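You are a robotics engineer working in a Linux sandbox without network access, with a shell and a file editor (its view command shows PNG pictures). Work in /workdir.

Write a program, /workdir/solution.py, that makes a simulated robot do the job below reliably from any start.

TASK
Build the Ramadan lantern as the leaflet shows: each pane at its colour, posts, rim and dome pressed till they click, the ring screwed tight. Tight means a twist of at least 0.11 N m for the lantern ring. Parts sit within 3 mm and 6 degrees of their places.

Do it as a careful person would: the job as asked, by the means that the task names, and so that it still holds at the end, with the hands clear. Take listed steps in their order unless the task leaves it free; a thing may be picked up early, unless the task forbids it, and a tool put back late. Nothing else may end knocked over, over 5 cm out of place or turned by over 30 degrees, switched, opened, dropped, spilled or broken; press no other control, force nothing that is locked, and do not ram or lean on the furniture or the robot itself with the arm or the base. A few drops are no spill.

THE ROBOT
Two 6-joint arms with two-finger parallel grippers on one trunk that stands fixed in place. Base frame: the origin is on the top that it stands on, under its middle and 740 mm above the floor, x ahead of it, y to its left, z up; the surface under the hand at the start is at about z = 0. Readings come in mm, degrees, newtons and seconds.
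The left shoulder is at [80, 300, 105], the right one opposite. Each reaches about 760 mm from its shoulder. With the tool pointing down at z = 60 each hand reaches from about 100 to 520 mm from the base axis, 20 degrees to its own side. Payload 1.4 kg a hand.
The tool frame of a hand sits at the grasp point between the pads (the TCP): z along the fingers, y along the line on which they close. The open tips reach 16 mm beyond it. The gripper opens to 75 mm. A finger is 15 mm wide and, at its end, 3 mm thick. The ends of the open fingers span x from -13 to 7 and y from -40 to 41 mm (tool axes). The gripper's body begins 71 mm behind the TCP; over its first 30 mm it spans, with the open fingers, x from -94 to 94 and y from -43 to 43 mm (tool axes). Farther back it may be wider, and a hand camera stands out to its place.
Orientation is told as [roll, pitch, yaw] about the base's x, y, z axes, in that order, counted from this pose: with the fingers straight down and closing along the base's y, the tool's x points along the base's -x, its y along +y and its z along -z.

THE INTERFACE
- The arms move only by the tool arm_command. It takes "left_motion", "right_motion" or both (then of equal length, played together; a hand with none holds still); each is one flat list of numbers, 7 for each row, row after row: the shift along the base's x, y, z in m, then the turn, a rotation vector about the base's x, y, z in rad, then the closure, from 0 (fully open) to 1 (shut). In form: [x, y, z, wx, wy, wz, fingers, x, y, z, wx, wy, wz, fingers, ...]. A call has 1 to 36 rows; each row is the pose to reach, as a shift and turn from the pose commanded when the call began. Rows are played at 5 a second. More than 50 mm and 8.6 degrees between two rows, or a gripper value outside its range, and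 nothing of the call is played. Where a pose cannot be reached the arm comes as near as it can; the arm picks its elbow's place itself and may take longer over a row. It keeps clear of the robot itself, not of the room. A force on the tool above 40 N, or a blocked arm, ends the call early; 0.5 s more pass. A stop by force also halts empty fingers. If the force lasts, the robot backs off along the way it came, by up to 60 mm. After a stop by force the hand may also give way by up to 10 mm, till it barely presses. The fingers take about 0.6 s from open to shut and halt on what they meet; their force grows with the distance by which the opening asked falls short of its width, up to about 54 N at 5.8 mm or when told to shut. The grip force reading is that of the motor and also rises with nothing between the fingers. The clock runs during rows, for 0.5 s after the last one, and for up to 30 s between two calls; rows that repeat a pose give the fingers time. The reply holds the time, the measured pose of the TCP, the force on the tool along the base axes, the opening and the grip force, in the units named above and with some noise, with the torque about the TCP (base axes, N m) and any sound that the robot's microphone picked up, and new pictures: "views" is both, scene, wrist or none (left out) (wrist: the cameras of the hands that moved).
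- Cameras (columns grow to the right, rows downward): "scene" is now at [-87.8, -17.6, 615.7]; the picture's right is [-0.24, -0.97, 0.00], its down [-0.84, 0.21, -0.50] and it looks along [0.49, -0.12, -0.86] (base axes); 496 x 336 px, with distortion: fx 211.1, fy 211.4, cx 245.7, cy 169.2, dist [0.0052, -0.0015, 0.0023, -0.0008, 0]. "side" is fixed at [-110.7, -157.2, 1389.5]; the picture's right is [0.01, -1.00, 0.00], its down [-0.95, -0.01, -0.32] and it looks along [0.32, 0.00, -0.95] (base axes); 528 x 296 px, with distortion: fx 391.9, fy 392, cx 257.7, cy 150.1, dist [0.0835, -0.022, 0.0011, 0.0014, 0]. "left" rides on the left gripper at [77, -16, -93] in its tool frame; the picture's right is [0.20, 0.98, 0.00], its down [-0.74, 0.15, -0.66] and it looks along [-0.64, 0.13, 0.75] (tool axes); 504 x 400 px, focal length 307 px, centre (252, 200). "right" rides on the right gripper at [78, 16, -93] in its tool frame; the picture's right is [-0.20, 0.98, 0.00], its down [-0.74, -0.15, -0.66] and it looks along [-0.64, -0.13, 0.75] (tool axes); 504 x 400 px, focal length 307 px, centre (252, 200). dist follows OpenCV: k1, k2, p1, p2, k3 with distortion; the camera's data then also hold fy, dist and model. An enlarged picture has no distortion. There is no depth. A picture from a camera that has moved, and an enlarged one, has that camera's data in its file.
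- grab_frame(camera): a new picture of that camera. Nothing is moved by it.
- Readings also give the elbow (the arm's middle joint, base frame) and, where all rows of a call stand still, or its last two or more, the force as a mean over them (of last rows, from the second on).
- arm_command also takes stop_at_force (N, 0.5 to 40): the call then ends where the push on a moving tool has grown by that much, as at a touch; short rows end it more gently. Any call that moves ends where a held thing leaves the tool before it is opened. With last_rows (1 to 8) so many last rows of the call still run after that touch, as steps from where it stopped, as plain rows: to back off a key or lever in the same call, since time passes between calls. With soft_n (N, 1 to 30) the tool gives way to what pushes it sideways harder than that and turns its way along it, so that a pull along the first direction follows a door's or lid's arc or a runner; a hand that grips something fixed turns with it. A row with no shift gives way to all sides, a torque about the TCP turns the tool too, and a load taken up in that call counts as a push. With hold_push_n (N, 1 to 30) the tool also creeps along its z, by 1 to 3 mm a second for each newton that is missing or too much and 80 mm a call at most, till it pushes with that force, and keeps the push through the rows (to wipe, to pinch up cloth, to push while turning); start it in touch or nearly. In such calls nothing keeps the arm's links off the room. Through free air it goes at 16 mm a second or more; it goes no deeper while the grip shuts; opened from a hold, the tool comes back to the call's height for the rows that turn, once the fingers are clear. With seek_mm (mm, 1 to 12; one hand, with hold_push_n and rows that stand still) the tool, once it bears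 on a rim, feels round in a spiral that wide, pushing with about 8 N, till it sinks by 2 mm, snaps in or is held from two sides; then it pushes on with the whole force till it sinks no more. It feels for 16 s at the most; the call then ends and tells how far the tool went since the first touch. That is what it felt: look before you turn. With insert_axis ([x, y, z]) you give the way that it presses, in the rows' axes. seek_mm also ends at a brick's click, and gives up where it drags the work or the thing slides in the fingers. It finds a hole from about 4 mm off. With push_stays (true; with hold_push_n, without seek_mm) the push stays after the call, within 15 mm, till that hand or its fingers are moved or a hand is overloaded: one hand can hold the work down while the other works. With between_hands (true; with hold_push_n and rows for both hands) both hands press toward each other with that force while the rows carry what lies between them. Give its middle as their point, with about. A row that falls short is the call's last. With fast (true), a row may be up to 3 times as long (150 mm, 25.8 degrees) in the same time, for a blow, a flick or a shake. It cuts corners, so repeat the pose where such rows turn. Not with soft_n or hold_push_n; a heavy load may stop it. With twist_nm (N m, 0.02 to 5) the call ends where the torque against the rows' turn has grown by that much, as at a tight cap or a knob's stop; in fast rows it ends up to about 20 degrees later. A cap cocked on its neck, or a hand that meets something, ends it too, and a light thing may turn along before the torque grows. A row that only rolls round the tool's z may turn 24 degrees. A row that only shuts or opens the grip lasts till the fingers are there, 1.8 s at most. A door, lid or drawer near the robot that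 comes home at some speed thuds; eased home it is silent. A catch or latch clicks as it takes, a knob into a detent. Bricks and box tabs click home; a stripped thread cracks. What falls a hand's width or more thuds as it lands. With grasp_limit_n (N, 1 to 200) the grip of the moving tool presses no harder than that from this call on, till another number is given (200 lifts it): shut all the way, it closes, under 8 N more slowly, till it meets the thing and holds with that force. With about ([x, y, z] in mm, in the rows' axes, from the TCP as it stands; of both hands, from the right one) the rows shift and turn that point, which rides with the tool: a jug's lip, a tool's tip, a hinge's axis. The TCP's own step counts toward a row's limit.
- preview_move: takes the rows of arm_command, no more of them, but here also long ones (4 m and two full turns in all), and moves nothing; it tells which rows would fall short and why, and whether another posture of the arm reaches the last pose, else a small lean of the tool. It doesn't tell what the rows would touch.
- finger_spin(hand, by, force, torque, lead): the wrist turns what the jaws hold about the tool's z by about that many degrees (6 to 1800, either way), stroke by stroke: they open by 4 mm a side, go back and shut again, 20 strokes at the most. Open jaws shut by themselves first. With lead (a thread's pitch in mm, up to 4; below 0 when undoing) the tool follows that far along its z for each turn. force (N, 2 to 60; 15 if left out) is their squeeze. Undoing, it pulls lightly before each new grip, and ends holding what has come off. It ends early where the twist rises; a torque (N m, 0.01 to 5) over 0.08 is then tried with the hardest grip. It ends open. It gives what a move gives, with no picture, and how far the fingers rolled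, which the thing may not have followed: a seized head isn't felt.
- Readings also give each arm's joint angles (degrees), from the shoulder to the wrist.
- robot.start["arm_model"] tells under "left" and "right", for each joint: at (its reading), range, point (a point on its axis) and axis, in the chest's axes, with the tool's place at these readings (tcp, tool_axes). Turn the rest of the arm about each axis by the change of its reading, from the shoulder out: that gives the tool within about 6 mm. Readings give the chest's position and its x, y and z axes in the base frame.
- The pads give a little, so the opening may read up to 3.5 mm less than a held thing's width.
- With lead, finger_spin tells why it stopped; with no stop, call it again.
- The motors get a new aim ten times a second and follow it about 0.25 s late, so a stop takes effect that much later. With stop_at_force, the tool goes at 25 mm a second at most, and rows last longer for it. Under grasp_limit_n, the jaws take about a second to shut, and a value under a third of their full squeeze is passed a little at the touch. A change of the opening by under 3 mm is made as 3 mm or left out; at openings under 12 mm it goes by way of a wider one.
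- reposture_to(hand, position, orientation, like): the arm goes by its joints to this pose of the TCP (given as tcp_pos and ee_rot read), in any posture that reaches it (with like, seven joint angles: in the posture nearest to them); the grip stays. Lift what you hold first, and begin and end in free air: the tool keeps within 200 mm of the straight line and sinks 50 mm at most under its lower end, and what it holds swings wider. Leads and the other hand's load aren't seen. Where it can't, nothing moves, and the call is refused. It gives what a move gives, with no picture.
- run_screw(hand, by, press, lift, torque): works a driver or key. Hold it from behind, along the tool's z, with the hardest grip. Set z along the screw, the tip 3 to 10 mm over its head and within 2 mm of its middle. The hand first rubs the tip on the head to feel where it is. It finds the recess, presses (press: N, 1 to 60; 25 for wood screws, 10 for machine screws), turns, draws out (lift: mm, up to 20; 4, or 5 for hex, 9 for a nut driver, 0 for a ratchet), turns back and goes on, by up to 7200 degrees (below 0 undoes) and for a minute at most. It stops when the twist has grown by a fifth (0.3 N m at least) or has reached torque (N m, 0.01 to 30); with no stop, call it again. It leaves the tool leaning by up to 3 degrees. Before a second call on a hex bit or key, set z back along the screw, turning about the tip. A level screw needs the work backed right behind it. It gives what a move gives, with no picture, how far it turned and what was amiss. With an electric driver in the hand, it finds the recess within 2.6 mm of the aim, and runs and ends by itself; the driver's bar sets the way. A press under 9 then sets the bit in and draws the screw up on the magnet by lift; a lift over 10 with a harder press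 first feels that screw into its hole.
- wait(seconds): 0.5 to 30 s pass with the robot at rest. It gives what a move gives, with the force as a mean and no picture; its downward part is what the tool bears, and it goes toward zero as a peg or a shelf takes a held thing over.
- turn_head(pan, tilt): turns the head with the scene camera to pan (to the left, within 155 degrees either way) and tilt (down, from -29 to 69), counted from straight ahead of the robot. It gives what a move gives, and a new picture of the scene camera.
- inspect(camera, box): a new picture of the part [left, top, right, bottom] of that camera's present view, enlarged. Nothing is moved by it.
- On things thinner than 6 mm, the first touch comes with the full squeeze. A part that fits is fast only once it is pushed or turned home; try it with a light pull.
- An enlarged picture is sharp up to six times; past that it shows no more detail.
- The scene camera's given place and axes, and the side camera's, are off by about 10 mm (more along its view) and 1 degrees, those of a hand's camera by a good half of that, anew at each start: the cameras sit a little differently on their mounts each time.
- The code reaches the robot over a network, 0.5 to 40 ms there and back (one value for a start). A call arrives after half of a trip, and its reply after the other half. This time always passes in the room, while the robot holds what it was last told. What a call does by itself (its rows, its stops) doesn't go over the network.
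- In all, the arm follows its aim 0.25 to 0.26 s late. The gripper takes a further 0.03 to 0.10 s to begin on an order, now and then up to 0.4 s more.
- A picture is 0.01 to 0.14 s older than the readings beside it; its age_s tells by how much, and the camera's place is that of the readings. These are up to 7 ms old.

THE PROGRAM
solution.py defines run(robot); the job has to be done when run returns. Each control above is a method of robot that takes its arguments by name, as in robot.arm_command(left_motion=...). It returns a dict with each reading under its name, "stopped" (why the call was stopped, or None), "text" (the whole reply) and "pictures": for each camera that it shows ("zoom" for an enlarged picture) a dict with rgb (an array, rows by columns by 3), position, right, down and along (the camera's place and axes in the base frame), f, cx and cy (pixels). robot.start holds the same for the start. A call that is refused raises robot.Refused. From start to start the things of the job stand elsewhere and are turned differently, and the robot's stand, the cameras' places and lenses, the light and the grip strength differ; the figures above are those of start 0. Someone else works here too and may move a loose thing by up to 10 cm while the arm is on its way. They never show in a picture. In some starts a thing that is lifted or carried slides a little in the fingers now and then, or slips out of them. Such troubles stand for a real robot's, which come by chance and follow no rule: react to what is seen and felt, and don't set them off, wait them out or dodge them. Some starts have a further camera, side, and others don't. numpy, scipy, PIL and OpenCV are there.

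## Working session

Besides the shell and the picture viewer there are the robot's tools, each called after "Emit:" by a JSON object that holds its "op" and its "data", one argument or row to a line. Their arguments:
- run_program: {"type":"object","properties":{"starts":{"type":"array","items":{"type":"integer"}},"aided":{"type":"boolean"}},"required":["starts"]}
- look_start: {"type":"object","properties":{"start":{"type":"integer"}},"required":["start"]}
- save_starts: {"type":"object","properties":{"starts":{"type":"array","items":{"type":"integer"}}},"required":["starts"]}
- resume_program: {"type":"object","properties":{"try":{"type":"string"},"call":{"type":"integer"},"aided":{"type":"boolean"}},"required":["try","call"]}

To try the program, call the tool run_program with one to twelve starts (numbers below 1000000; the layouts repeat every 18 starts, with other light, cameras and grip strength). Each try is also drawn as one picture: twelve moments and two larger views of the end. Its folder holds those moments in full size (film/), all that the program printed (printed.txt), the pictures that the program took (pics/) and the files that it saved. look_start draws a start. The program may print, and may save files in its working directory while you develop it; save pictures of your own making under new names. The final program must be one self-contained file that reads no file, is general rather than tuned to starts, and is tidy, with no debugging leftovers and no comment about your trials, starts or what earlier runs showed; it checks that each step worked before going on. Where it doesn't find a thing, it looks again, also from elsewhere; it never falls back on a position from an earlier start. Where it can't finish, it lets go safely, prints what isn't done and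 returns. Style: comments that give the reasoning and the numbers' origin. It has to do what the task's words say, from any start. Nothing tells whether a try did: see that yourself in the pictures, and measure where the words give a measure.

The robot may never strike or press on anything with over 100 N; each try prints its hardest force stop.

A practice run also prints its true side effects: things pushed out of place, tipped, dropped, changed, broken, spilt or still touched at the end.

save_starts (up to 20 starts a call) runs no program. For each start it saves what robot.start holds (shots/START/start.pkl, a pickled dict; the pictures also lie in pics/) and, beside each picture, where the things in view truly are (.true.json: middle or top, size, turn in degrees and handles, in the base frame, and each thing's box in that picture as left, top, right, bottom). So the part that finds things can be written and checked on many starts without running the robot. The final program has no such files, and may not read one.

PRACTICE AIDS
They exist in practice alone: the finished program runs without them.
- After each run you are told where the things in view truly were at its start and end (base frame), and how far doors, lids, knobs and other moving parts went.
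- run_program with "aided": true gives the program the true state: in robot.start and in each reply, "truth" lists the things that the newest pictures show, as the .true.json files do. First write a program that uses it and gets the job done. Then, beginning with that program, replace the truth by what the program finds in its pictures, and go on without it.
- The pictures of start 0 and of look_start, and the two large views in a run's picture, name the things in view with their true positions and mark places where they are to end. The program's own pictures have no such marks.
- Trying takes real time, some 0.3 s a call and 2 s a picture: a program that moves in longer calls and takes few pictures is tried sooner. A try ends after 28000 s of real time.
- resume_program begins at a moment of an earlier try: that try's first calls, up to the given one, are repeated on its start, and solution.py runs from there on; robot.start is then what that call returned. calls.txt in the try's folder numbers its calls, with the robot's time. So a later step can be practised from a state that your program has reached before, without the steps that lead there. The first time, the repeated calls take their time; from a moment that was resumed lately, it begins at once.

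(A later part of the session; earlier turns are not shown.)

```bash
cd /workdir; ls; wc -l dev/*.py; cat b.sh
```

```text
__pycache__
b.sh
build.sh
dev
l.sh
pics
runs
shots
solution.py
start0
tmp
   176 dev/arm.py
    67 dev/body.py
   168 dev/cell.py
    65 dev/dbg.py
    65 dev/dv.py
   155 dev/geo.py
    65 dev/kin.py
    55 dev/makers.py
    62 dev/parts.py
   142 dev/room.py
   328 dev/see.py
   209 dev/skills.py
   167 dev/steps.py
    29 dev/t1.py
    40 dev/t10.py
    47 dev/t11.py
    16 dev/t12.py
    20 dev/t13.py
    18 dev/t14.py
    11 dev/t15.py
    33 dev/t2.py
    19 dev/t3.py
    44 dev/t4.py
    24 dev/t5.py
    11 dev/t6.py
    26 dev/t7.py
    13 dev/t8.py
    28 dev/t9.py
    24 dev/tcom.py
    52 dev/x0.py
    34 dev/x1.py
  2213 total
#!/bin/sh
cd /workdir; ./build.sh geo.py see.py body.py parts.py room.py arm.py cell.py skills.py steps.py dbg.py tcom.py $1.py
```

```bash
cd /workdir; cat dev/geo.py dev/see.py
```

```text
import functools
import math

import cv2
import numpy as np
from scipy.sparse.csgraph import dijkstra
from scipy.spatial import ConvexHull
from scipy.spatial.distance import cdist
from scipy.spatial.transform import Rotation as Rot

# ---------------------------------------------------------------- poses (mm, degrees, 4 x 4 matrices)

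X, Y, Z = np.eye(3)


def shifted(x=0.0, y=0.0, z=0.0):
    T = np.zeros(np.broadcast(x, y, z).shape + (4, 4)) + np.eye(4)
    T[..., 0, 3], T[..., 1, 3], T[..., 2, 3] = x, y, z
    return T


def about(i, j, degrees):
    a = np.radians(degrees)
    T = np.zeros(np.shape(a) + (4, 4)) + np.eye(4)
    T[..., i, i] = T[..., j, j] = np.cos(a)
    T[..., j, i] = np.sin(a)
    T[..., i, j] = -T[..., j, i]
    return T


def rx(a):
    return about(1, 2, a)


def ry(a):
    return about(2, 0, a)


def rz(a):
    return about(0, 1, a)


def pose(R=None, p=(0, 0, 0)):
    T = shifted(*p)
    if R is not None:
        T[:3, :3] = R[:3, :3]
    return T


def inv(T):
    return pose(T[:3, :3].T, -T[:3, :3].T @ T[:3, 3])


def apply(T, P):
    return np.asarray(P, float) @ T[:3, :3].T + T[:3, 3]


def turn(w):
    return Rot.from_rotvec(w).as_matrix()


def turn_between(A, B):
    """Rotation vector (rad, base axes) that takes the axes of A to those of B."""
    return Rot.from_matrix(B[:3, :3] @ A[:3, :3].T).as_rotvec()


def small(x):
    """The pose of a shift (mm) and a rotation vector (degrees)."""
    return pose(turn(np.radians(x[3:6])), x[:3])


def sixes(T):
    return np.r_[T[:3, 3], Rot.from_matrix(T[:3, :3]).as_rotvec(degrees=True)]


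def norm(v):
    return float(np.linalg.norm(v))


def unit(v):
    return np.asarray(v, float) / max(norm(v), 1e-12)


def wrap(a, period=360.0):
    return (a + period / 2) % period - period / 2


def heading(v):
    return math.degrees(math.atan2(v[1], v[0]))


def angle(a, b):
    return math.degrees(math.acos(np.clip(unit(a) @ unit(b), -1, 1)))


def ramp(x, lo, hi):
    return np.clip((x - lo) / (hi - lo), 0, 1)


# ---------------------------------------------------------------- the arms' kinematics
# Lengths and ranges are those of robot.start["arm_model"]. The angles are counted so that both arms
# share one chain: turn, shoulder, elbow, wrist pitch, wrist lean (0 in mid range) and roll.

SIDE = {'left': 1.0, 'right': -1.0}
LIMITS = np.array([[-148, 148], [-88, 118], [20, 175], [-88, 88], [-88, 88], [-118, 118.0]])
DOWN = ry(180.0)
WRIST = np.array([-44.0, 0.0, -166.3])
UPPER, FORE, FORE_RISE, DROP = 264.0, 245.0, 60.0, 74.0


def links(hand, q):
    """The frames of the six links; the last one is the tool's. q may be a stack of postures."""
    q = np.asarray(q, float)
    a = shifted(60, 300 * SIDE[hand], 105) @ rz(q[..., 0])
    b = a @ shifted(20) @ ry(q[..., 1])
    c = b @ shifted(z=UPPER) @ ry(q[..., 2])
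    d = c @ shifted(-FORE_RISE, 0, FORE) @ ry(q[..., 3])
    e = d @ shifted(z=DROP) @ DOWN @ rx(q[..., 4])
    return a, b, c, d, e, e @ rz(q[..., 5]) @ DOWN @ shifted(*-WRIST)


def fk(hand, q):
    return links(hand, q)[5]


def ik(hand, T):
    """Joint angles for a tool pose or a stack of them; out of reach the elbow comes out beyond its range."""
    w = T[..., :3, 3] + T[..., :3, :3] @ WRIST - [60, 300 * SIDE[hand], 105]
    q1 = np.degrees(np.arctan2(w[..., 1], w[..., 0]))
    M = rz(-q1) @ T @ DOWN
    pitch = np.arctan2(M[..., 0, 2], M[..., 2, 2])
    r = np.hypot(w[..., 0], w[..., 1]) - 20 + DROP * np.sin(pitch)
    h = w[..., 2] + DROP * np.cos(pitch)
    fore = math.hypot(FORE, FORE_RISE)
    bend = np.arccos(np.clip((r * r + h * h - UPPER ** 2 - fore ** 2) / (2 * UPPER * fore), -1, 1))
    q2 = np.arctan2(r, h) - np.arctan2(fore * np.sin(bend), UPPER + fore * np.cos(bend))
    q3 = bend + math.atan2(FORE_RISE, FORE)
    rest = [q2, q3, math.pi + pitch - q2 - q3, np.arcsin(np.clip(-M[..., 1, 2], -1, 1)),
            np.arctan2(M[..., 1, 0], M[..., 1, 1])]
    return np.stack([q1] + [np.degrees(a) for a in rest], -1)


def margin(q):
    return np.minimum(q - LIMITS[:, 0], LIMITS[:, 1] - q).min(-1)


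def jacobian(hand, q):
    """Shift of the TCP (mm) and turn of the tool (rad) for one radian of each joint."""
    frames = links(hand, q)
    tcp = frames[5][:3, 3]
    axes = [frames[0][:3, 2]] + [f[:3, 1] for f in frames[1:4]] + [frames[4][:3, 0], frames[4][:3, 2]]
    points = [f[:3, 3] for f in frames[:5]] + [frames[4][:3, 3]]
    return np.array([np.r_[np.cross(a, tcp - p), a] for a, p in zip(axes, points)]).T


# ---------------------------------------------------------------- shapes

def circle(r, z, n=36, phase=0.0):
    a = np.radians(np.arange(n) * 360.0 / n + phase)
    return np.stack([r * np.cos(a), r * np.sin(a), np.full(n, float(z))], 1)


def lathe(profile, n=36):
    return np.vstack([circle(r, z, n) for r, z in profile])


def block(x, y, z):
    return np.array([[a, b, c] for a in x for b in y for c in z], float)


class Piece:
    """A convex lump of one colour or, given a normal, a flat patch on a lump's surface.

    A rough piece covers what lies behind it, but its outline is not good enough to measure by."""

    def __init__(self, colour, points, normal=None, rough=False):
        self.colour, self.points, self.normal, self.rough = colour, np.asarray(points, float), normal, rough

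    def placed(self, T):
        normal = None if self.normal is None else T[:3, :3] @ self.normal
        return Piece(self.colour, apply(T, self.points), normal, self.rough)

    def faces(self):
        return np.unique(ConvexHull(self.points).equations.round(5), axis=0)

    def hides(self, eye, points, grow):
        """Whether the lump, grown by so many mm, lies between the eye and each of the points."""
        height = self.faces[:, :3] @ eye + self.faces[:, 3] - grow
        rate = (points - eye) @ self.faces[:, :3].T
        t = -height / np.where(rate == 0, 1e-9, rate)
        enter = np.where(rate < 0, t, 0).max(1)
        return enter < np.minimum(np.where(rate >= 0, t, 1).min(1), 1)

    def gap(self, points):
        """How far the points (3 x n) are from the lump at least."""
        return np.maximum((self.faces[:, :3] @ points + self.faces[:, 3:]).max(0), box_gap(points, self.points))


def box_gap(points, cloud):
    beyond = np.maximum(cloud.min(0)[:, None] - points, points - cloud.max(0)[:, None])
    return np.sqrt(np.sum(np.maximum(beyond, 0) ** 2, 0)) + np.minimum(beyond.max(0), 0)


def hidden(eye, points, blockers, grow=1.0):
    """Which of the points this eye cannot see for the blockers, a list of (pieces, pose)."""
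    out = np.zeros(len(points), bool)
    for pieces, T in blockers:
        back = inv(T)
        origin, local = apply(back, eye), apply(back, points)
        for q in pieces:
            if q.normal is None:
                out |= q.hides(origin, local, grow)
    return out


# ---------------------------------------------------------------- pictures

def pale(u, v):
    return ramp(-np.abs(u - 0.08), -0.26, -0.17) * ramp(-np.abs(v - 0.1), -0.36, -0.25)


# How much a pixel looks like each material, from u = ln(R/G), v = ln(G/B) and l = ln(brightness), all
# counted from the table's own grey. Brass has u 0.3 and v 0.9, wood 0.3 and 0.45; wax and the walls
# are only 0.2 warmer (u + v) than the table, and the leaflet's paper 0.12.
MATERIALS = {
    'gold': lambda u, v, l: ramp(v + 0.4 * u, 0.38, 0.78) * ramp(u, -0.35, -0.1) * ramp(v - u, -0.5, -0.1),
    'brass': lambda u, v, l: ramp(v - 0.5 * u, 0.3, 0.55) * ramp(u, -0.35, -0.1),
    'wood': lambda u, v, l: ramp(u + v, 0.25, 0.6) * ramp(u, 0.05, 0.15) * ramp(-np.abs(v - u - 0.15), -0.6, -0.3),
    'red': lambda u, v, l: ramp(u - 0.6 * v, 0.04, 0.55),
    'green': lambda u, v, l: ramp(-u, -0.04, 0.35) * ramp(v, 0.0, 0.2),
    'blue': lambda u, v, l: ramp(-v - 0.4 * u, -0.03, 0.5),
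    'teal': lambda u, v, l: ramp(-u, 0.15, 0.5) * ramp(v, -0.5, -0.3) * ramp(-v, -0.45, -0.25),
    'wax': lambda u, v, l: ramp(u + v, -0.03, 0.2) * pale(u, v) * ramp(l, -1.1, -0.7),
    'white': lambda u, v, l: ramp(l, -0.3, 0.7) * pale(u, v),
    'paper': lambda u, v, l: ramp(u + v + 0.15 * l, 0.0, 0.16) * pale(u, v) * ramp(l, -0.8, -0.4),
    'gap': lambda u, v, l: 1 - MATERIALS['gold'](u, v, l),
    'bore': lambda u, v, l: 1 - MATERIALS['teal'](u, v, l) * ramp(l, -1.0, -0.4),
    'dark': lambda u, v, l: ramp(-l, -0.1, 1.1) * ramp(-np.abs(u) - np.abs(v), -0.8, -0.5),
}
TABLE_SPOTS = block(np.arange(80, 420, 10), np.arange(-400, 400, 10), (0,))


class View:
    """One picture with its camera; T is that camera's pose, and the arms in it are its blockers."""

    def __init__(self, pic, T, blockers=(), grey=(0.04, 0.05, 4.9)):
        self.place(T)
        self.blockers = list(blockers)
        self.f, self.c = float(pic['f']), np.array([pic['cx'], pic['cy']], float)
        self.rgb = cv2.GaussianBlur(np.asarray(pic['rgb'], np.float32), (0, 0), 0.8)
        self.h, self.w = self.rgb.shape[:2]
        logs = np.log(self.rgb + 3.0)
        uvl = np.dstack([logs[..., 0] - logs[..., 1], logs[..., 1] - logs[..., 2], logs.mean(2)])
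        spots = self.project(TABLE_SPOTS)
        spots = spots[self.inside(spots)]
        seen = sample(uvl, spots) if len(spots) else np.zeros((0, 3))
        seen = seen[(np.abs(seen[:, :2] - 0.05).max(1) < 0.17) & (seen[:, 2] > 4.35)]
        self.grey = np.median(seen, 0) if len(seen) > 40 else np.array(grey)
        self.uvl = (uvl - self.grey).astype(np.float16)
        self.maps = {}

    def place(self, T):
        self.T, self.o, self.R = T, T[:3, 3], T[:3, :3]

    def map(self, colour):
        if colour not in self.maps:
            self.maps[colour] = MATERIALS[colour](*np.moveaxis(self.uvl.astype(np.float32), 2, 0)).astype(np.float32)
        return self.maps[colour]

    def project(self, P):
        d = (np.asarray(P, float) - self.o) @ self.R
        return self.c + self.f * d[..., :2] / np.maximum(d[..., 2:], 1.0)

    def depth(self, P):
        return (np.asarray(P, float) - self.o) @ self.R[:, 2]

    def inside(self, uv, border=2):
        return (uv[..., 0] > border) & (uv[..., 0] < self.w - 1 - border) & \
               (uv[..., 1] > border) & (uv[..., 1] < self.h - 1 - border)

    def mask(self, clouds, grow=0):
        """Where the convex hulls of these point clouds lie in the picture."""
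        m = np.zeros((self.h, self.w), np.uint8)
        for P in clouds:
            P = P[self.depth(P) > 5]
            if len(P) > 2:
                hull = cv2.convexHull(np.clip(self.project(P), -2e4, 2e4).astype(np.float32))
                cv2.fillConvexPoly(m, np.round(hull * 8).astype(np.int32), 1, shift=3)
        if grow >= 1:
            k = 2 * int(grow) + 1
            m = cv2.dilate(m, cv2.getStructuringElement(cv2.MORPH_ELLIPSE, (k, k)))
        return m


def sample(image, uv):
    flat = np.asarray(uv, np.float32).reshape(-1, 2)
    grid = np.resize(flat, (len(flat) // 512 + 1, 512, 2))     # remap takes no side over 32767
    out = cv2.remap(image, grid[..., 0], grid[..., 1], cv2.INTER_LINEAR, borderMode=cv2.BORDER_REPLICATE)
    return out.reshape((-1,) + image.shape[2:])[:len(flat)].reshape(np.shape(uv)[:-1] + image.shape[2:])


def outline(view, model, T, blockers=(), spacing=5.0):
    """Points (in the part's frame) on the borders of the model's colours as this view sees them.

    Returns the points, their outward normals in the picture and their colours."""
    eye = apply(inv(T), view.o)
    pieces = [q for q in model if q.normal is None or q.normal @ unit(eye - q.points.mean(0)) > 0.1]
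    world = [apply(T, q.points) for q in pieces]
    # Where the model borders on its own colour, there is no edge to be seen.
    around = list(zip(pieces, world)) + [(q, apply(B, q.points)) for lumps, B in blockers for q in lumps]
    own = {c: view.mask([P for q, P in around if q.colour == c]) for c in {q.colour for q in pieces}}
    patches = view.mask([P for q, P in zip(pieces, world) if q.normal is not None], 3)
    points, normals, colours = [np.zeros((0, 3))], [np.zeros((0, 2))], []
    for q, P in zip(pieces, world):
        depth = view.depth(P)
        if q.rough or depth.min() < 8:
            continue
        uv = view.project(P)
        ring = cv2.convexHull(uv.astype(np.float32), returnPoints=False).ravel()
        nxt = np.roll(ring, -1)
        side = uv[nxt] - uv[ring]
        length = np.maximum(np.linalg.norm(side, axis=1), 1e-9)
        ends = np.cumsum(length)
        step = np.clip(ends[-1] / 24, 2.0, max(spacing, ends[-1] / 2000))
        s = np.arange(step / 2, ends[-1], step)
        k = np.searchsorted(ends, s)
        a = 1 - (ends[k] - s) / length[k]
        i, j = ring[k], nxt[k]
        b = (a * depth[i] / (a * depth[i] + (1 - a) * depth[j]))[:, None]
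        at = uv[i] + a[:, None] * side[k]
        n = np.stack([side[k, 1], -side[k, 0]], 1) / length[k, None]
        n *= np.sign(np.sum(n * (at - uv.mean(0)), 1))[:, None]
        keep = view.inside(at, 5)
        at, n, spots = at[keep], n[keep], ((1 - b) * q.points[i] + b * q.points[j])[keep]
        px, out = np.round(at).astype(int), np.round(at + 2.5 * n).astype(int)
        keep = own[q.colour][out[:, 1], out[:, 0]] == 0
        if q.normal is None:
            keep &= patches[px[:, 1], px[:, 0]] == 0
        points.append(spots[keep])
        normals.append(n[keep])
        colours += [q.colour] * int(keep.sum())
    points = np.vstack(points)
    keep = ~hidden(view.o, apply(T, points[:, :3]), view.blockers + list(blockers))
    keep &= ~hidden(eye, points[:, :3], [(model, np.eye(4))], -0.6)
    return points[keep], np.vstack(normals)[keep], np.array(colours, object)[keep]


def find_edges(view, uv, n, colours, reach):
    """Along each normal, how far off the material really ends (px), and how clearly (0 to 1)."""
    reach = int(math.ceil(reach))
    s = np.arange(-reach - 3, reach + 4)
    along = np.stack([-n[:, 1], n[:, 0]], 1)
    grid = uv[:, None, None] + s[None, :, None, None] * n[:, None, None] \
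        + np.array([-1.5, 0, 1.5])[None, None, :, None] * along[:, None, None]
    m = np.zeros(grid.shape[:2], np.float32)
    for c in set(colours):
        m[colours == c] = sample(view.map(c), grid[colours == c]).mean(2)

    def sides(a):
        return (a[:, :-6] + a[:, 1:-5] + a[:, 2:-4]) / 3, (a[:, 4:-2] + a[:, 5:-1] + a[:, 6:]) / 3

    # Before a ground of its own colour, a part shows only by a change of shade; that counts for less.
    inner, outer = sides(m)
    shade = np.linalg.norm(np.subtract(*sides(np.log(sample(view.rgb, grid).mean(2) + 3.0))), axis=2)
    step = np.maximum(inner - outer, 0.3 * np.minimum(inner, outer) * ramp(shade, 0.05, 0.45))
    step[~view.inside(grid[:, 3:-3, 1], 3)] = 0
    best = np.argmax(step * (1 - 0.4 * (s[3:-3] / reach) ** 2), 1)
    clear = step[np.arange(len(uv)), best]
    off = s[3:-3][best].astype(float)
    # The fine place comes from the plain colours, where blur is symmetric.
    t = np.arange(-4, 4.5, 0.5)
    for _ in range(2):
        rgb = sample(view.rgb, uv[:, None] + (off[:, None] + t)[..., None] * n[:, None])
        a, b = rgb[:, :3].mean(1), rgb[:, -3:].mean(1)
        share = np.einsum('ijk,ik->ij', rgb[:, 3:-3] - b[:, None], a - b) / (np.sum((a - b) ** 2, 1)[:, None] + 1e-3)
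        off += np.clip(0.5 * (np.clip(share, 0, 1) - 0.5).sum(1), -1.0, 1.0)
    return off, clear


def best_shift(view, uv, n, colours, radius, blur):
    """The shift of the whole outline (px) at which most of it lies on its material's border."""
    step = max(1.0, blur / 1.5, radius / 30)
    g = np.arange(-radius, radius + step, step)
    shifts = np.stack(np.meshgrid(g, g), -1).reshape(-1, 2)
    score = np.zeros(len(shifts))
    every = max(1, len(uv) // 150)
    uv, n, colours = uv[::every], n[::every], colours[::every]
    for c in set(colours):
        m = cv2.GaussianBlur(view.map(c), (0, 0), blur / 1.5)
        at, d = uv[colours == c][:, None] + shifts, blur * n[colours == c][:, None]
        score += np.clip(sample(m, at - d) - sample(m, at + d), 0, 1).sum(0)
    score *= 1 - 0.25 * np.sum(shifts ** 2, 1) / radius ** 2
    return shifts[np.argmax(score)]


class Body:
    """A model whose pose T is to be fitted to pictures.

    shift (mm) and tilt (degrees) tell how far the guess may be off, along and about the axes of frame. After the
    fit, count and share tell how many of its outline points lie on true edges, and cov how sure the pose is."""

    def __init__(self, model, guess, shift, tilt, frame=None, blockers=()):
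        self.model, self.guess, self.blockers = model, guess, blockers
        self.frame = guess if frame is None else frame
        self.sigma = np.concatenate([np.broadcast_to(shift, 3), np.radians(np.broadcast_to(tilt, 3))])
        self.middle = np.vstack([q.points for q in model]).mean(0)
        self.x, self.count, self.share, self.cov = np.zeros(6), 0, 0.0, None

    @property
    def motion(self):
        return self.frame @ pose(turn(self.x[3:]), self.x[:3]) @ inv(self.frame)

    @property
    def T(self):
        return small(sixes(self.motion @ self.guess))       # this keeps rounding from skewing the axes

    def rates(self, points, directions):
        """How far each of the six freedoms carries these points along these directions."""
        d = directions @ self.frame[:3, :3]
        return np.c_[d, np.cross(apply(inv(self.frame), points) - self.x[:3], d)]

    def good(self, share=0.5, count=25):
        return self.share >= share and self.count >= count


def adjust(bodies, edges, width):
    """Least squares for the bodies' poses, in which edges much more than width mm off lose their say."""
    sigma = np.concatenate([b.sigma for b in bodies])
    for _ in range(4):
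        H, g = np.diag(sigma ** -2.0), -np.concatenate([b.x for b in bodies]) / sigma ** 2
        for view, body, carrier, spots, n, target, weight in edges:
            eye = view.T if carrier is None else carrier.motion @ view.T
            P = apply(body.T, spots)
            d = apply(inv(eye), P)
            r = np.sum((target - view.c - view.f * d[:, :2] / d[:, 2:]) * n, 1)
            k = view.f / d[:, 2]
            dP = k[:, None] * np.c_[n, -np.sum(n * d[:, :2], 1) / d[:, 2]] @ eye[:3, :3].T
            J = np.hstack([b.rates(P, dP) * ((b is body) - (b is carrier)) for b in bodies])
            # Neighbouring points share their errors, so each counts as if it were good to 1.5 px only,
            # or to 0.4 mm where that is more: the models are no better.
            w = weight / (1 + (r / np.maximum(0.6, width * k)) ** 2) ** 2 / np.maximum(1.5, 0.4 * k) ** 2
            H, g = H + J.T @ (J * w[:, None]), g + J.T @ (w * r)
        cov = np.linalg.inv(H)
        for i, (b, dx) in enumerate(zip(bodies, (cov @ g).reshape(-1, 6))):
            b.x = np.r_[b.x[:3] + dx[:3], Rot.from_matrix(turn(dx[3:]) @ turn(b.x[3:])).as_rotvec()]
            b.cov = cov[6 * i:6 * i + 6, 6 * i:6 * i + 6]


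def fit_together(sights, search=0.0, reach=3.0):
    """Move bodies until their outlines lie on the edges in the views.

    Each sight is a view, a body seen in it, and None or another body that carries the view's camera along.
    search (mm) is how far to look for a body as a whole, reach (mm) how far for each edge."""
    bodies = list(dict.fromkeys(body for _, body, _ in sights))
    for part in (None,) * (search > 0) + (1.0, 1.0, 0.6, 0.35, 0.2, 0.0):
        edges, hits = [], {body: [] for body in bodies}
        for view, body, carrier in sights:
            T = body.T if carrier is None else inv(carrier.motion) @ body.T
            spots, n, colours = outline(view, body.model, T, body.blockers)
            if len(spots) < 6:
                continue
            uv = view.project(apply(T, spots))
            k = view.f / max(view.depth(apply(T, body.middle)), 60.0)
            if part is None:
                move = best_shift(view, uv, n, colours, search * k, max(1.5, 0.6 * reach * k))
                edges.append((view, body, carrier, spots, n, uv + move, 0.2))
            else:
                off, clear = find_edges(view, uv, n, colours, max(3.0, reach * part * k))
                edges.append((view, body, carrier, spots, n, uv + off[:, None] * n, ramp(clear, 0.1, 0.35)))
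                hits[body] += list((clear > 0.17) & (np.abs(off) < max(1.2, 0.4 * k)))
        adjust(bodies, edges, 1e3 if part is None else max(0.7 * reach * part, 0.25))
    for body in bodies:
        body.count = int(np.sum(hits[body]))
        body.share = body.count / max(len(hits[body]), 1)


def fit(views, model, guess, shift=10.0, tilt=3.0, search=0.0, frame=None, blockers=(), reach=3.0):
    body = Body(model, guess, shift, tilt, frame, blockers)
    fit_together([(view, body, None) for view in views], search, reach)
    return body
```

```bash
cd /workdir; cat dev/body.py dev/parts.py dev/room.py
```

```text
# ---------------------------------------------------------------- the robot's own shape
# Measured in its pictures, in tool axes. A finger is a right-angled plate: its straight edge faces the
# camera at x = 7, its end is 12 mm wide at z = 16, and its far edge slopes away at about 45 degrees.

TIP = 16.0
FULL_OPENING = 75.0
CAMERA = {'left': np.array([77.0, -16.0, -93.0]), 'right': np.array([78.0, 16.0, -93.0])}


@functools.lru_cache(200)
def hand_model(opening):
    end = [(7, 0, TIP), (7, 2.8, TIP), (-4.6, 0, TIP), (-4.6, 2, TIP)]
    pad = [(7, 0, -7.7), (7, 6.85, -7.7), (-20.6, 0, -3), (-20.6, 2, -3)]
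    neck = [(7, 2.4, -30), (7, 14, -30), (-46, 2.4, -30), (-46, 3, -30)]
    root = [(7, 3, -52), (7, 34, -52), (-92, 3, -42), (-92, 20, -52)]
    model = [Piece('dark', [(x, side * (y + opening / 2 + 0.1), z) for x, y, z in points], rough=rough)
             for side in (1, -1) for points, rough in ((end + pad, False), (pad + neck, False), (neck + root, True))]
    return model + [Piece('dark', block((-95, 12), (-43, 43), (-85, -48)), rough=True)]


# The rest of the arm as boxes for the pictures, and as balls (x, y, z, radius) for keeping clear.
LINK_BOXES = [[Piece(None, block(*size), rough=True) for size in sizes] for sizes in (
    [((-60, 65), (-60, 60), (-105, 45))],
    [((-42, 42), (-48, 48), (-40, UPPER + 40))],
    [((-105, 40), (-58, 58), (-45, 90)), ((-100, -20), (-42, 42), (0, FORE + 40))],
    [((-82, 35), (-38, 38), (-30, 112))],
    [],
    [((-76, -12), (-32, 32), (-190, -85))])]
LINK_BALLS = [np.array(balls, float) for balls in (
    [(0, 0, -60, 58), (10, 0, 0, 60)],
    [(0, 0, z, 42) for z in (55, 110, 165, 215)],
    [(0, 0, 0, 58), (-55, 0, 35, 56)] + [(-60, 0, z, 42) for z in (95, 145, 195, 245)],
    [(-45, 0, 30, 36), (-47, 0, 76, 38), (0, 0, 45, 34)])]
TRUNK_BALLS, ARM_BALLS = sum(map(len, LINK_BALLS[:2])), sum(map(len, LINK_BALLS))


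@functools.lru_cache(200)
def hand_balls(hand, opening):
    balls = []
    for z, thick, far in ((14.5, 3, -6), (10, 3.8, -10), (4.5, 4.8, -15), (-2, 6, -21), (-10, 8, -28),
                          (-20, 11, -37), (-31, 15, -52), (-44, 24, -92)):
        r = thick / 2
        balls += [(x, side * (opening / 2 + r), z, r) for x in np.linspace(7 - r, far + r, 5) for side in (1, -1)]
    balls += [(x, y, -68, 17) for x in (-78, -54, -30, -5) for y in (-26, 0, 26)]
    balls += [(x, y, -55, 5) for x in (-90, -66, -42, -18, 7) for y in (-38, 38)]
    balls += [(x, y, -55, 5) for x in (-90, 7) for y in (-19, 0, 19)]
    balls += [(x, side * (opening / 2 + 16), -62, 12) for x in (-80, -42, -5) for side in (1, -1)]
    balls += [(-44, 0, z, 32) for z in (-105, -135, -165)]
    y = CAMERA[hand][1]
    return np.array(balls + [(5, y / 4, -112, 13), (30, y / 2, -110, 13), (55, y, -107, 13), (85, y, -102, 24)])


def arm_blockers(hand, q, opening):
    frames = links(hand, q)
    return list(zip(LINK_BOXES, frames)) + [(hand_model(round(opening)), frames[5])]


def arm_balls(hand, q, opening, load=None):
    """Centres (postures x balls x 3) and radii of the arm, the hand and, last, what it holds."""
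    frames = links(hand, np.atleast_2d(q))
    tool = hand_balls(hand, round(opening))
    sets = LINK_BALLS + [tool if load is None else np.vstack([tool, load])]
    centres = [b[:, :3] @ np.swapaxes(T[:, :3, :3], 1, 2) + T[:, None, :3, 3]
               for b, T in zip(sets, frames[:4] + frames[5:])]
    return np.concatenate(centres, 1), np.concatenate([b[:, 3] for b in sets])


# ---------------------------------------------------------------- the lantern's parts
# All sizes (mm) were measured in enlarged pictures of the parts. Each part's origin is the middle of its
# underside, and the corners of the six-sided ones lie on its x axis.

COLOURS = ('red', 'green', 'blue')
BASE_TOP, BASE_SIDE, WELL_FLOOR, WELL_SIDE = 30.4, 61.2, 16.3, 11.6     # the well is the candle's socket
SLOT_OUT, PIN_OUT, PIN_TOP = 48.9, 56.4, 38.0
PANE_HEIGHT, POST_HEIGHT, POST_PIN = 102.0, 90.0, 8.0
RIM_PLATE, COLLAR_TOP, COLLAR_OUT = 6.0, 16.0, 36.0
KNOB_TOP, STUD_TOP, CROWN_HEIGHT = 77.0, 98.0, 12.0
RING_LOOP = 32.4
RACK_PLACES = np.arange(100, -101, -40)
RACK_FLOOR = 5.0


def base_model(marks=()):
    model = [Piece('gold', lathe([(77, 0), (77, 5.8), (72.7, 16.4)], 6)),
             Piece('gold', lathe([(70.7, 16.4), (70.7, BASE_TOP)], 6))]
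    for k, colour in enumerate(marks):
        model += [Piece(colour, block((52.85, 61.5), (-18, 18), (30.7,)), Z).placed(rz(60 * k + 30)),
                  Piece(colour, block((61.5,), (-18, 18), (18.6, 30.7)), X).placed(rz(60 * k + 30))]
    return model


def pane_model(colour):
    return [Piece(colour, block((-21, 21), (-2, 2), (0, PANE_HEIGHT)))]


def six_walls(outer, inner, bottom, top):
    return [Piece('gold', np.vstack([circle(r, z, 6, 60 * k)[:2] for r in (outer, inner) for z in (bottom, top)]))
            for k in range(6)]


def dome_model():
    profile = np.array([(49.2, 12), (52.4, 18), (48.2, 32.6), (33.5, 48.4), (13.5, 61)])
    model = [Piece('gold', lathe([(49.2, 0), profile[0]], 6)), Piece('gold', lathe(profile, 6)),
             Piece('gold', lathe([(11.9, 61), (11.9, KNOB_TOP)])),
             Piece('gold', lathe([(2.8, KNOB_TOP), (2.8, STUD_TOP - 1), (1.8, STUD_TOP)], 16))]
    for band, size in ((1, 4.1), (2, 3.0)):     # a dark dot sits in the middle of each face of two bands
        low, high = (np.array([r * math.sqrt(0.75), 0, z]) for r, z in profile[band:band + 2])
        axes = np.array([Y, unit(high - low), np.cross(Y, unit(high - low))])
        dot = Piece('gap', circle(size, 0.3, 12) @ axes + (low + high) / 2, axes[2])
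        model += [dot.placed(rz(30 + 60 * k)) for k in range(6)]
    return model


def ring_model():
    tube = apply(shifted(15.8) @ rx(90), circle(2.9, 0, 12))
    arc = Piece('gold', np.vstack([tube, apply(rz(15), tube)]))
    return [Piece('gold', lathe([(11.2, 0), (11.2, 11.4), (4, 17.4)], 24))] + \
        [arc.placed(shifted(z=RING_LOOP) @ rx(90) @ rz(15 * k)) for k in range(24)]


POST = [Piece('brass', lathe([(5.5, 0), (5.5, POST_HEIGHT)], 24)),
        Piece('brass', lathe([(2.3, POST_HEIGHT), (2.3, 95.5), (0.8, POST_HEIGHT + POST_PIN)], 12))]
CANDLE = [Piece('wax', lathe([(11, 0), (11, 53)])), Piece('white', circle(11, 53), Z)]
RIM = six_walls(69.25, 40.25, 0, RIM_PLATE) + six_walls(42.8, 40.25, RIM_PLATE, COLLAR_TOP)
CROWN = [Piece('teal', lathe([(16, 0), (16, CROWN_HEIGHT)])), Piece('bore', circle(3.2, CROWN_HEIGHT, 16), Z)]
PANE_RACK = [Piece('wood', block((-32, 32), (-116.5, 116.5), (0, 22)))]
POST_RACK = [Piece('wood', block((-23.7, 23.7), (-118, 118), (0, 27.7)))]


# ---------------------------------------------------------------- things, and keeping clear of them

class Trouble(Exception):
    """A step has not worked."""


class Stopped(Trouble):
    """A move has ended early."""


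class Thing:
    """Something in the room: its model, its pose T (None while unknown) and how unsure that is (mm)."""

    def __init__(self, name, model, T=None, slack=0.0, turns=1):
        self.name, self.model, self.T, self.slack = name, model, T, slack
        self.alike = rz(np.arange(turns) * 360.0 / turns)       # the turns that leave it looking the same
        self.holder = self.seat = None      # the rack or the base that it stands in, and its pose there
        self.lumps = [q for q in model if q.normal is None]
        self.points = np.vstack([q.points for q in self.lumps])
        self.middle = (self.points.min(0) + self.points.max(0)) / 2

    def skin(self):
        """Points about 8 mm apart on its edges, which stand for it while it is carried."""
        ends = np.vstack([q.points[ConvexHull(q.points).simplices[:, :2]] for q in self.lumps])
        s = np.linspace(0, 1, 15)[:, None, None]
        points = (s * ends[:, 0] + (1 - s) * ends[:, 1]).reshape(-1, 3)
        return points[np.unique(np.round(points / 8), axis=0, return_index=True)[1]]

    def narrow(self, gaps, centres, radii):
        """Lower the gaps of these balls (centres 3 x n) where this thing is nearer than all before it."""
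        local = self.T[:3, :3].T @ (centres - self.T[:3, 3:])
        near = np.flatnonzero(box_gap(local, self.points) - radii - self.slack < gaps)
        if len(near):
            local = local[:, near]
            gaps[near] = np.minimum(gaps[near], np.min([q.gap(local) for q in self.lumps], 0) - radii[near] - self.slack)


def arms_apart(arm, postures, enough=60.0):
    """For each posture, the least gap (mm) between the two arms."""
    centres, radii = arm_balls(arm.hand, postures, arm.width, arm.load())
    gaps = np.full(centres.shape[:2], enough)
    radii = np.broadcast_to(radii * 1.15 + arm.slack + 10, gaps.shape)
    others, sizes = arm.other.balls()
    cloud = np.r_[others - sizes[:, None], others + sizes[:, None]]
    near = box_gap(centres.reshape(-1, 3).T, cloud).reshape(gaps.shape) - radii < enough
    if near.any():
        gaps[near] = np.minimum((cdist(others, centres[near]) - sizes[:, None]).min(0) - radii[near], enough)
    return gaps.min(1)


def clearance(arm, postures, opening=None, ignore=(), loaded=True, alone=False, enough=45.0):
    """For each posture, the least gap (mm) between this arm, with what it holds, and everything else."""
    centres, radii = arm_balls(arm.hand, postures, arm.width if opening is None else opening, arm.load() if loaded else None)
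    count, hand = len(centres), slice(ARM_BALLS, None)
    gaps = np.full(centres.shape[:2], enough)
    # The robot itself refuses poses in which the hand folds to within about 20 mm of its own shoulder.
    for k in range(TRUNK_BALLS):
        apart = np.sqrt(np.sum((centres[:, hand] - centres[:, k, None]) ** 2, 2))
        gaps[:, hand] = np.minimum(gaps[:, hand], apart - radii[hand] - radii[k] - 15)
    radii = radii * 1.15 + arm.slack        # the bigger a piece of the arm, the less exactly it is known
    gaps[:, hand] = np.minimum(gaps[:, hand], centres[:, hand, 2] - radii[hand] - arm.cell.floor)
    gaps, centres, radii = gaps.ravel(), centres.reshape(-1, 3).T.copy(), np.tile(radii, count)
    for thing in arm.cell.obstacles():
        if thing not in ignore:
            thing.narrow(gaps, centres, radii)
    return np.minimum(gaps.reshape(count, -1).min(1), enough if alone else arms_apart(arm, postures))


def stride(hand, postures):
    """Length of each step along these postures: that of the TCP, or of a point 300 mm from the turning axis."""
    T = fk(hand, postures)
    cos = (np.einsum('nij,nij->n', T[1:, :3, :3], T[:-1, :3, :3]) - 1) / 2
    return np.maximum(np.linalg.norm(np.diff(T[:, :3, 3], axis=0), axis=1), 300 * np.arccos(np.clip(cos, -1, 1)))


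def leg(hand, a, b, step):
    """Postures from a to b, about step mm apart, and how far along each lies."""
    length = stride(hand, np.linspace(a, b, 7)).sum()
    n = int(length / step) + 2
    return np.linspace(a, b, n), np.linspace(0, length, n)


def route(arm, goal, wanted=22.0):
    """Postures through which the arm gets to the goal, keeping the wanted gap (mm) except near its two ends.

    If the straight way in joint angles is blocked, the shortest way over a cloud of free postures is taken."""
    ends = np.array([arm.joints, goal])
    room = np.minimum(clearance(arm, ends), wanted) - 1.5

    def free(a, b):
        postures, _ = leg(arm.hand, a, b, 10.0)
        away = np.abs(postures[:, None] - ends).max(2)
        return np.all(clearance(arm, postures) > np.minimum((room + 1.2 * away).min(1), wanted))

    if free(*ends):
        return ends
    chance = np.random.default_rng(0)
    for count in (80, 240, 500):
        near = fk(arm.hand, ends[np.arange(count) % 2])
        near[:, :3, 3] += chance.normal((-15, 0, 50), (35, 35, 40), (count, 3)) * chance.uniform(0.3, 1.5, (count, 1))
        near = ik(arm.hand, near)
        between = ends[0] + chance.uniform(0, 1, (count, 1)) * (ends[1] - ends[0]) \
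            + chance.normal((0, -12, -5, -8, 0, 0), (15, 15, 15, 20, 12, 15), (count, 6))
        nodes = np.vstack([near, between])
        nodes = nodes[arm.margin(nodes) > 3]
        nodes = np.vstack([ends, nodes[clearance(arm, nodes) > wanted + 3]])
        length = cdist(nodes * [3, 3, 3, 2, 2, 1], nodes * [3, 3, 3, 2, 2, 1]) + 25
        length[0, 1] = length[1, 0] = np.inf
        known = set()
        for _ in range(300):
            total, before = dijkstra(length, indices=0, return_predecessors=True)
            if np.isinf(total[1]):
                break
            way = [1]
            while way[0]:
                way.insert(0, before[way[0]])
            for i, j in zip(way, way[1:]):
                if (i, j) not in known and not free(nodes[i], nodes[j]):
                    length[i, j] = length[j, i] = np.inf
                    break
                known.add((i, j))
            else:
                return nodes[way]
    if wanted > 8:
        return route(arm, goal, wanted / 2)
    raise Trouble('the %s arm finds no free way' % arm.hand)


def viewpoints(arm, target, distances, count=500, turns=70.0, tilts=(0, 55)):
    """Free postures in which this hand's camera has the target in the clear upper part of its picture."""
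    chance = np.random.default_rng(1)
    toward = heading(target[:2] - (60, 300 * SIDE[arm.hand]))
    T = rz(toward + chance.uniform(-turns, turns, count)) @ ry(-chance.uniform(*tilts, count)) \
        @ rx(chance.uniform(-0.3, 0.3, count) * turns) @ DOWN
    ahead = apply(arm.mount, chance.uniform(*distances, (count, 1)) * unit((0, -0.3, 1)))
    T[:, :3, 3] = target - np.einsum('nij,nj->ni', T[:, :3, :3], ahead)
    postures = ik(arm.hand, T)
    postures = postures[arm.margin(postures) > 5]
    return postures[clearance(arm, postures) > 12] if len(postures) else postures
```

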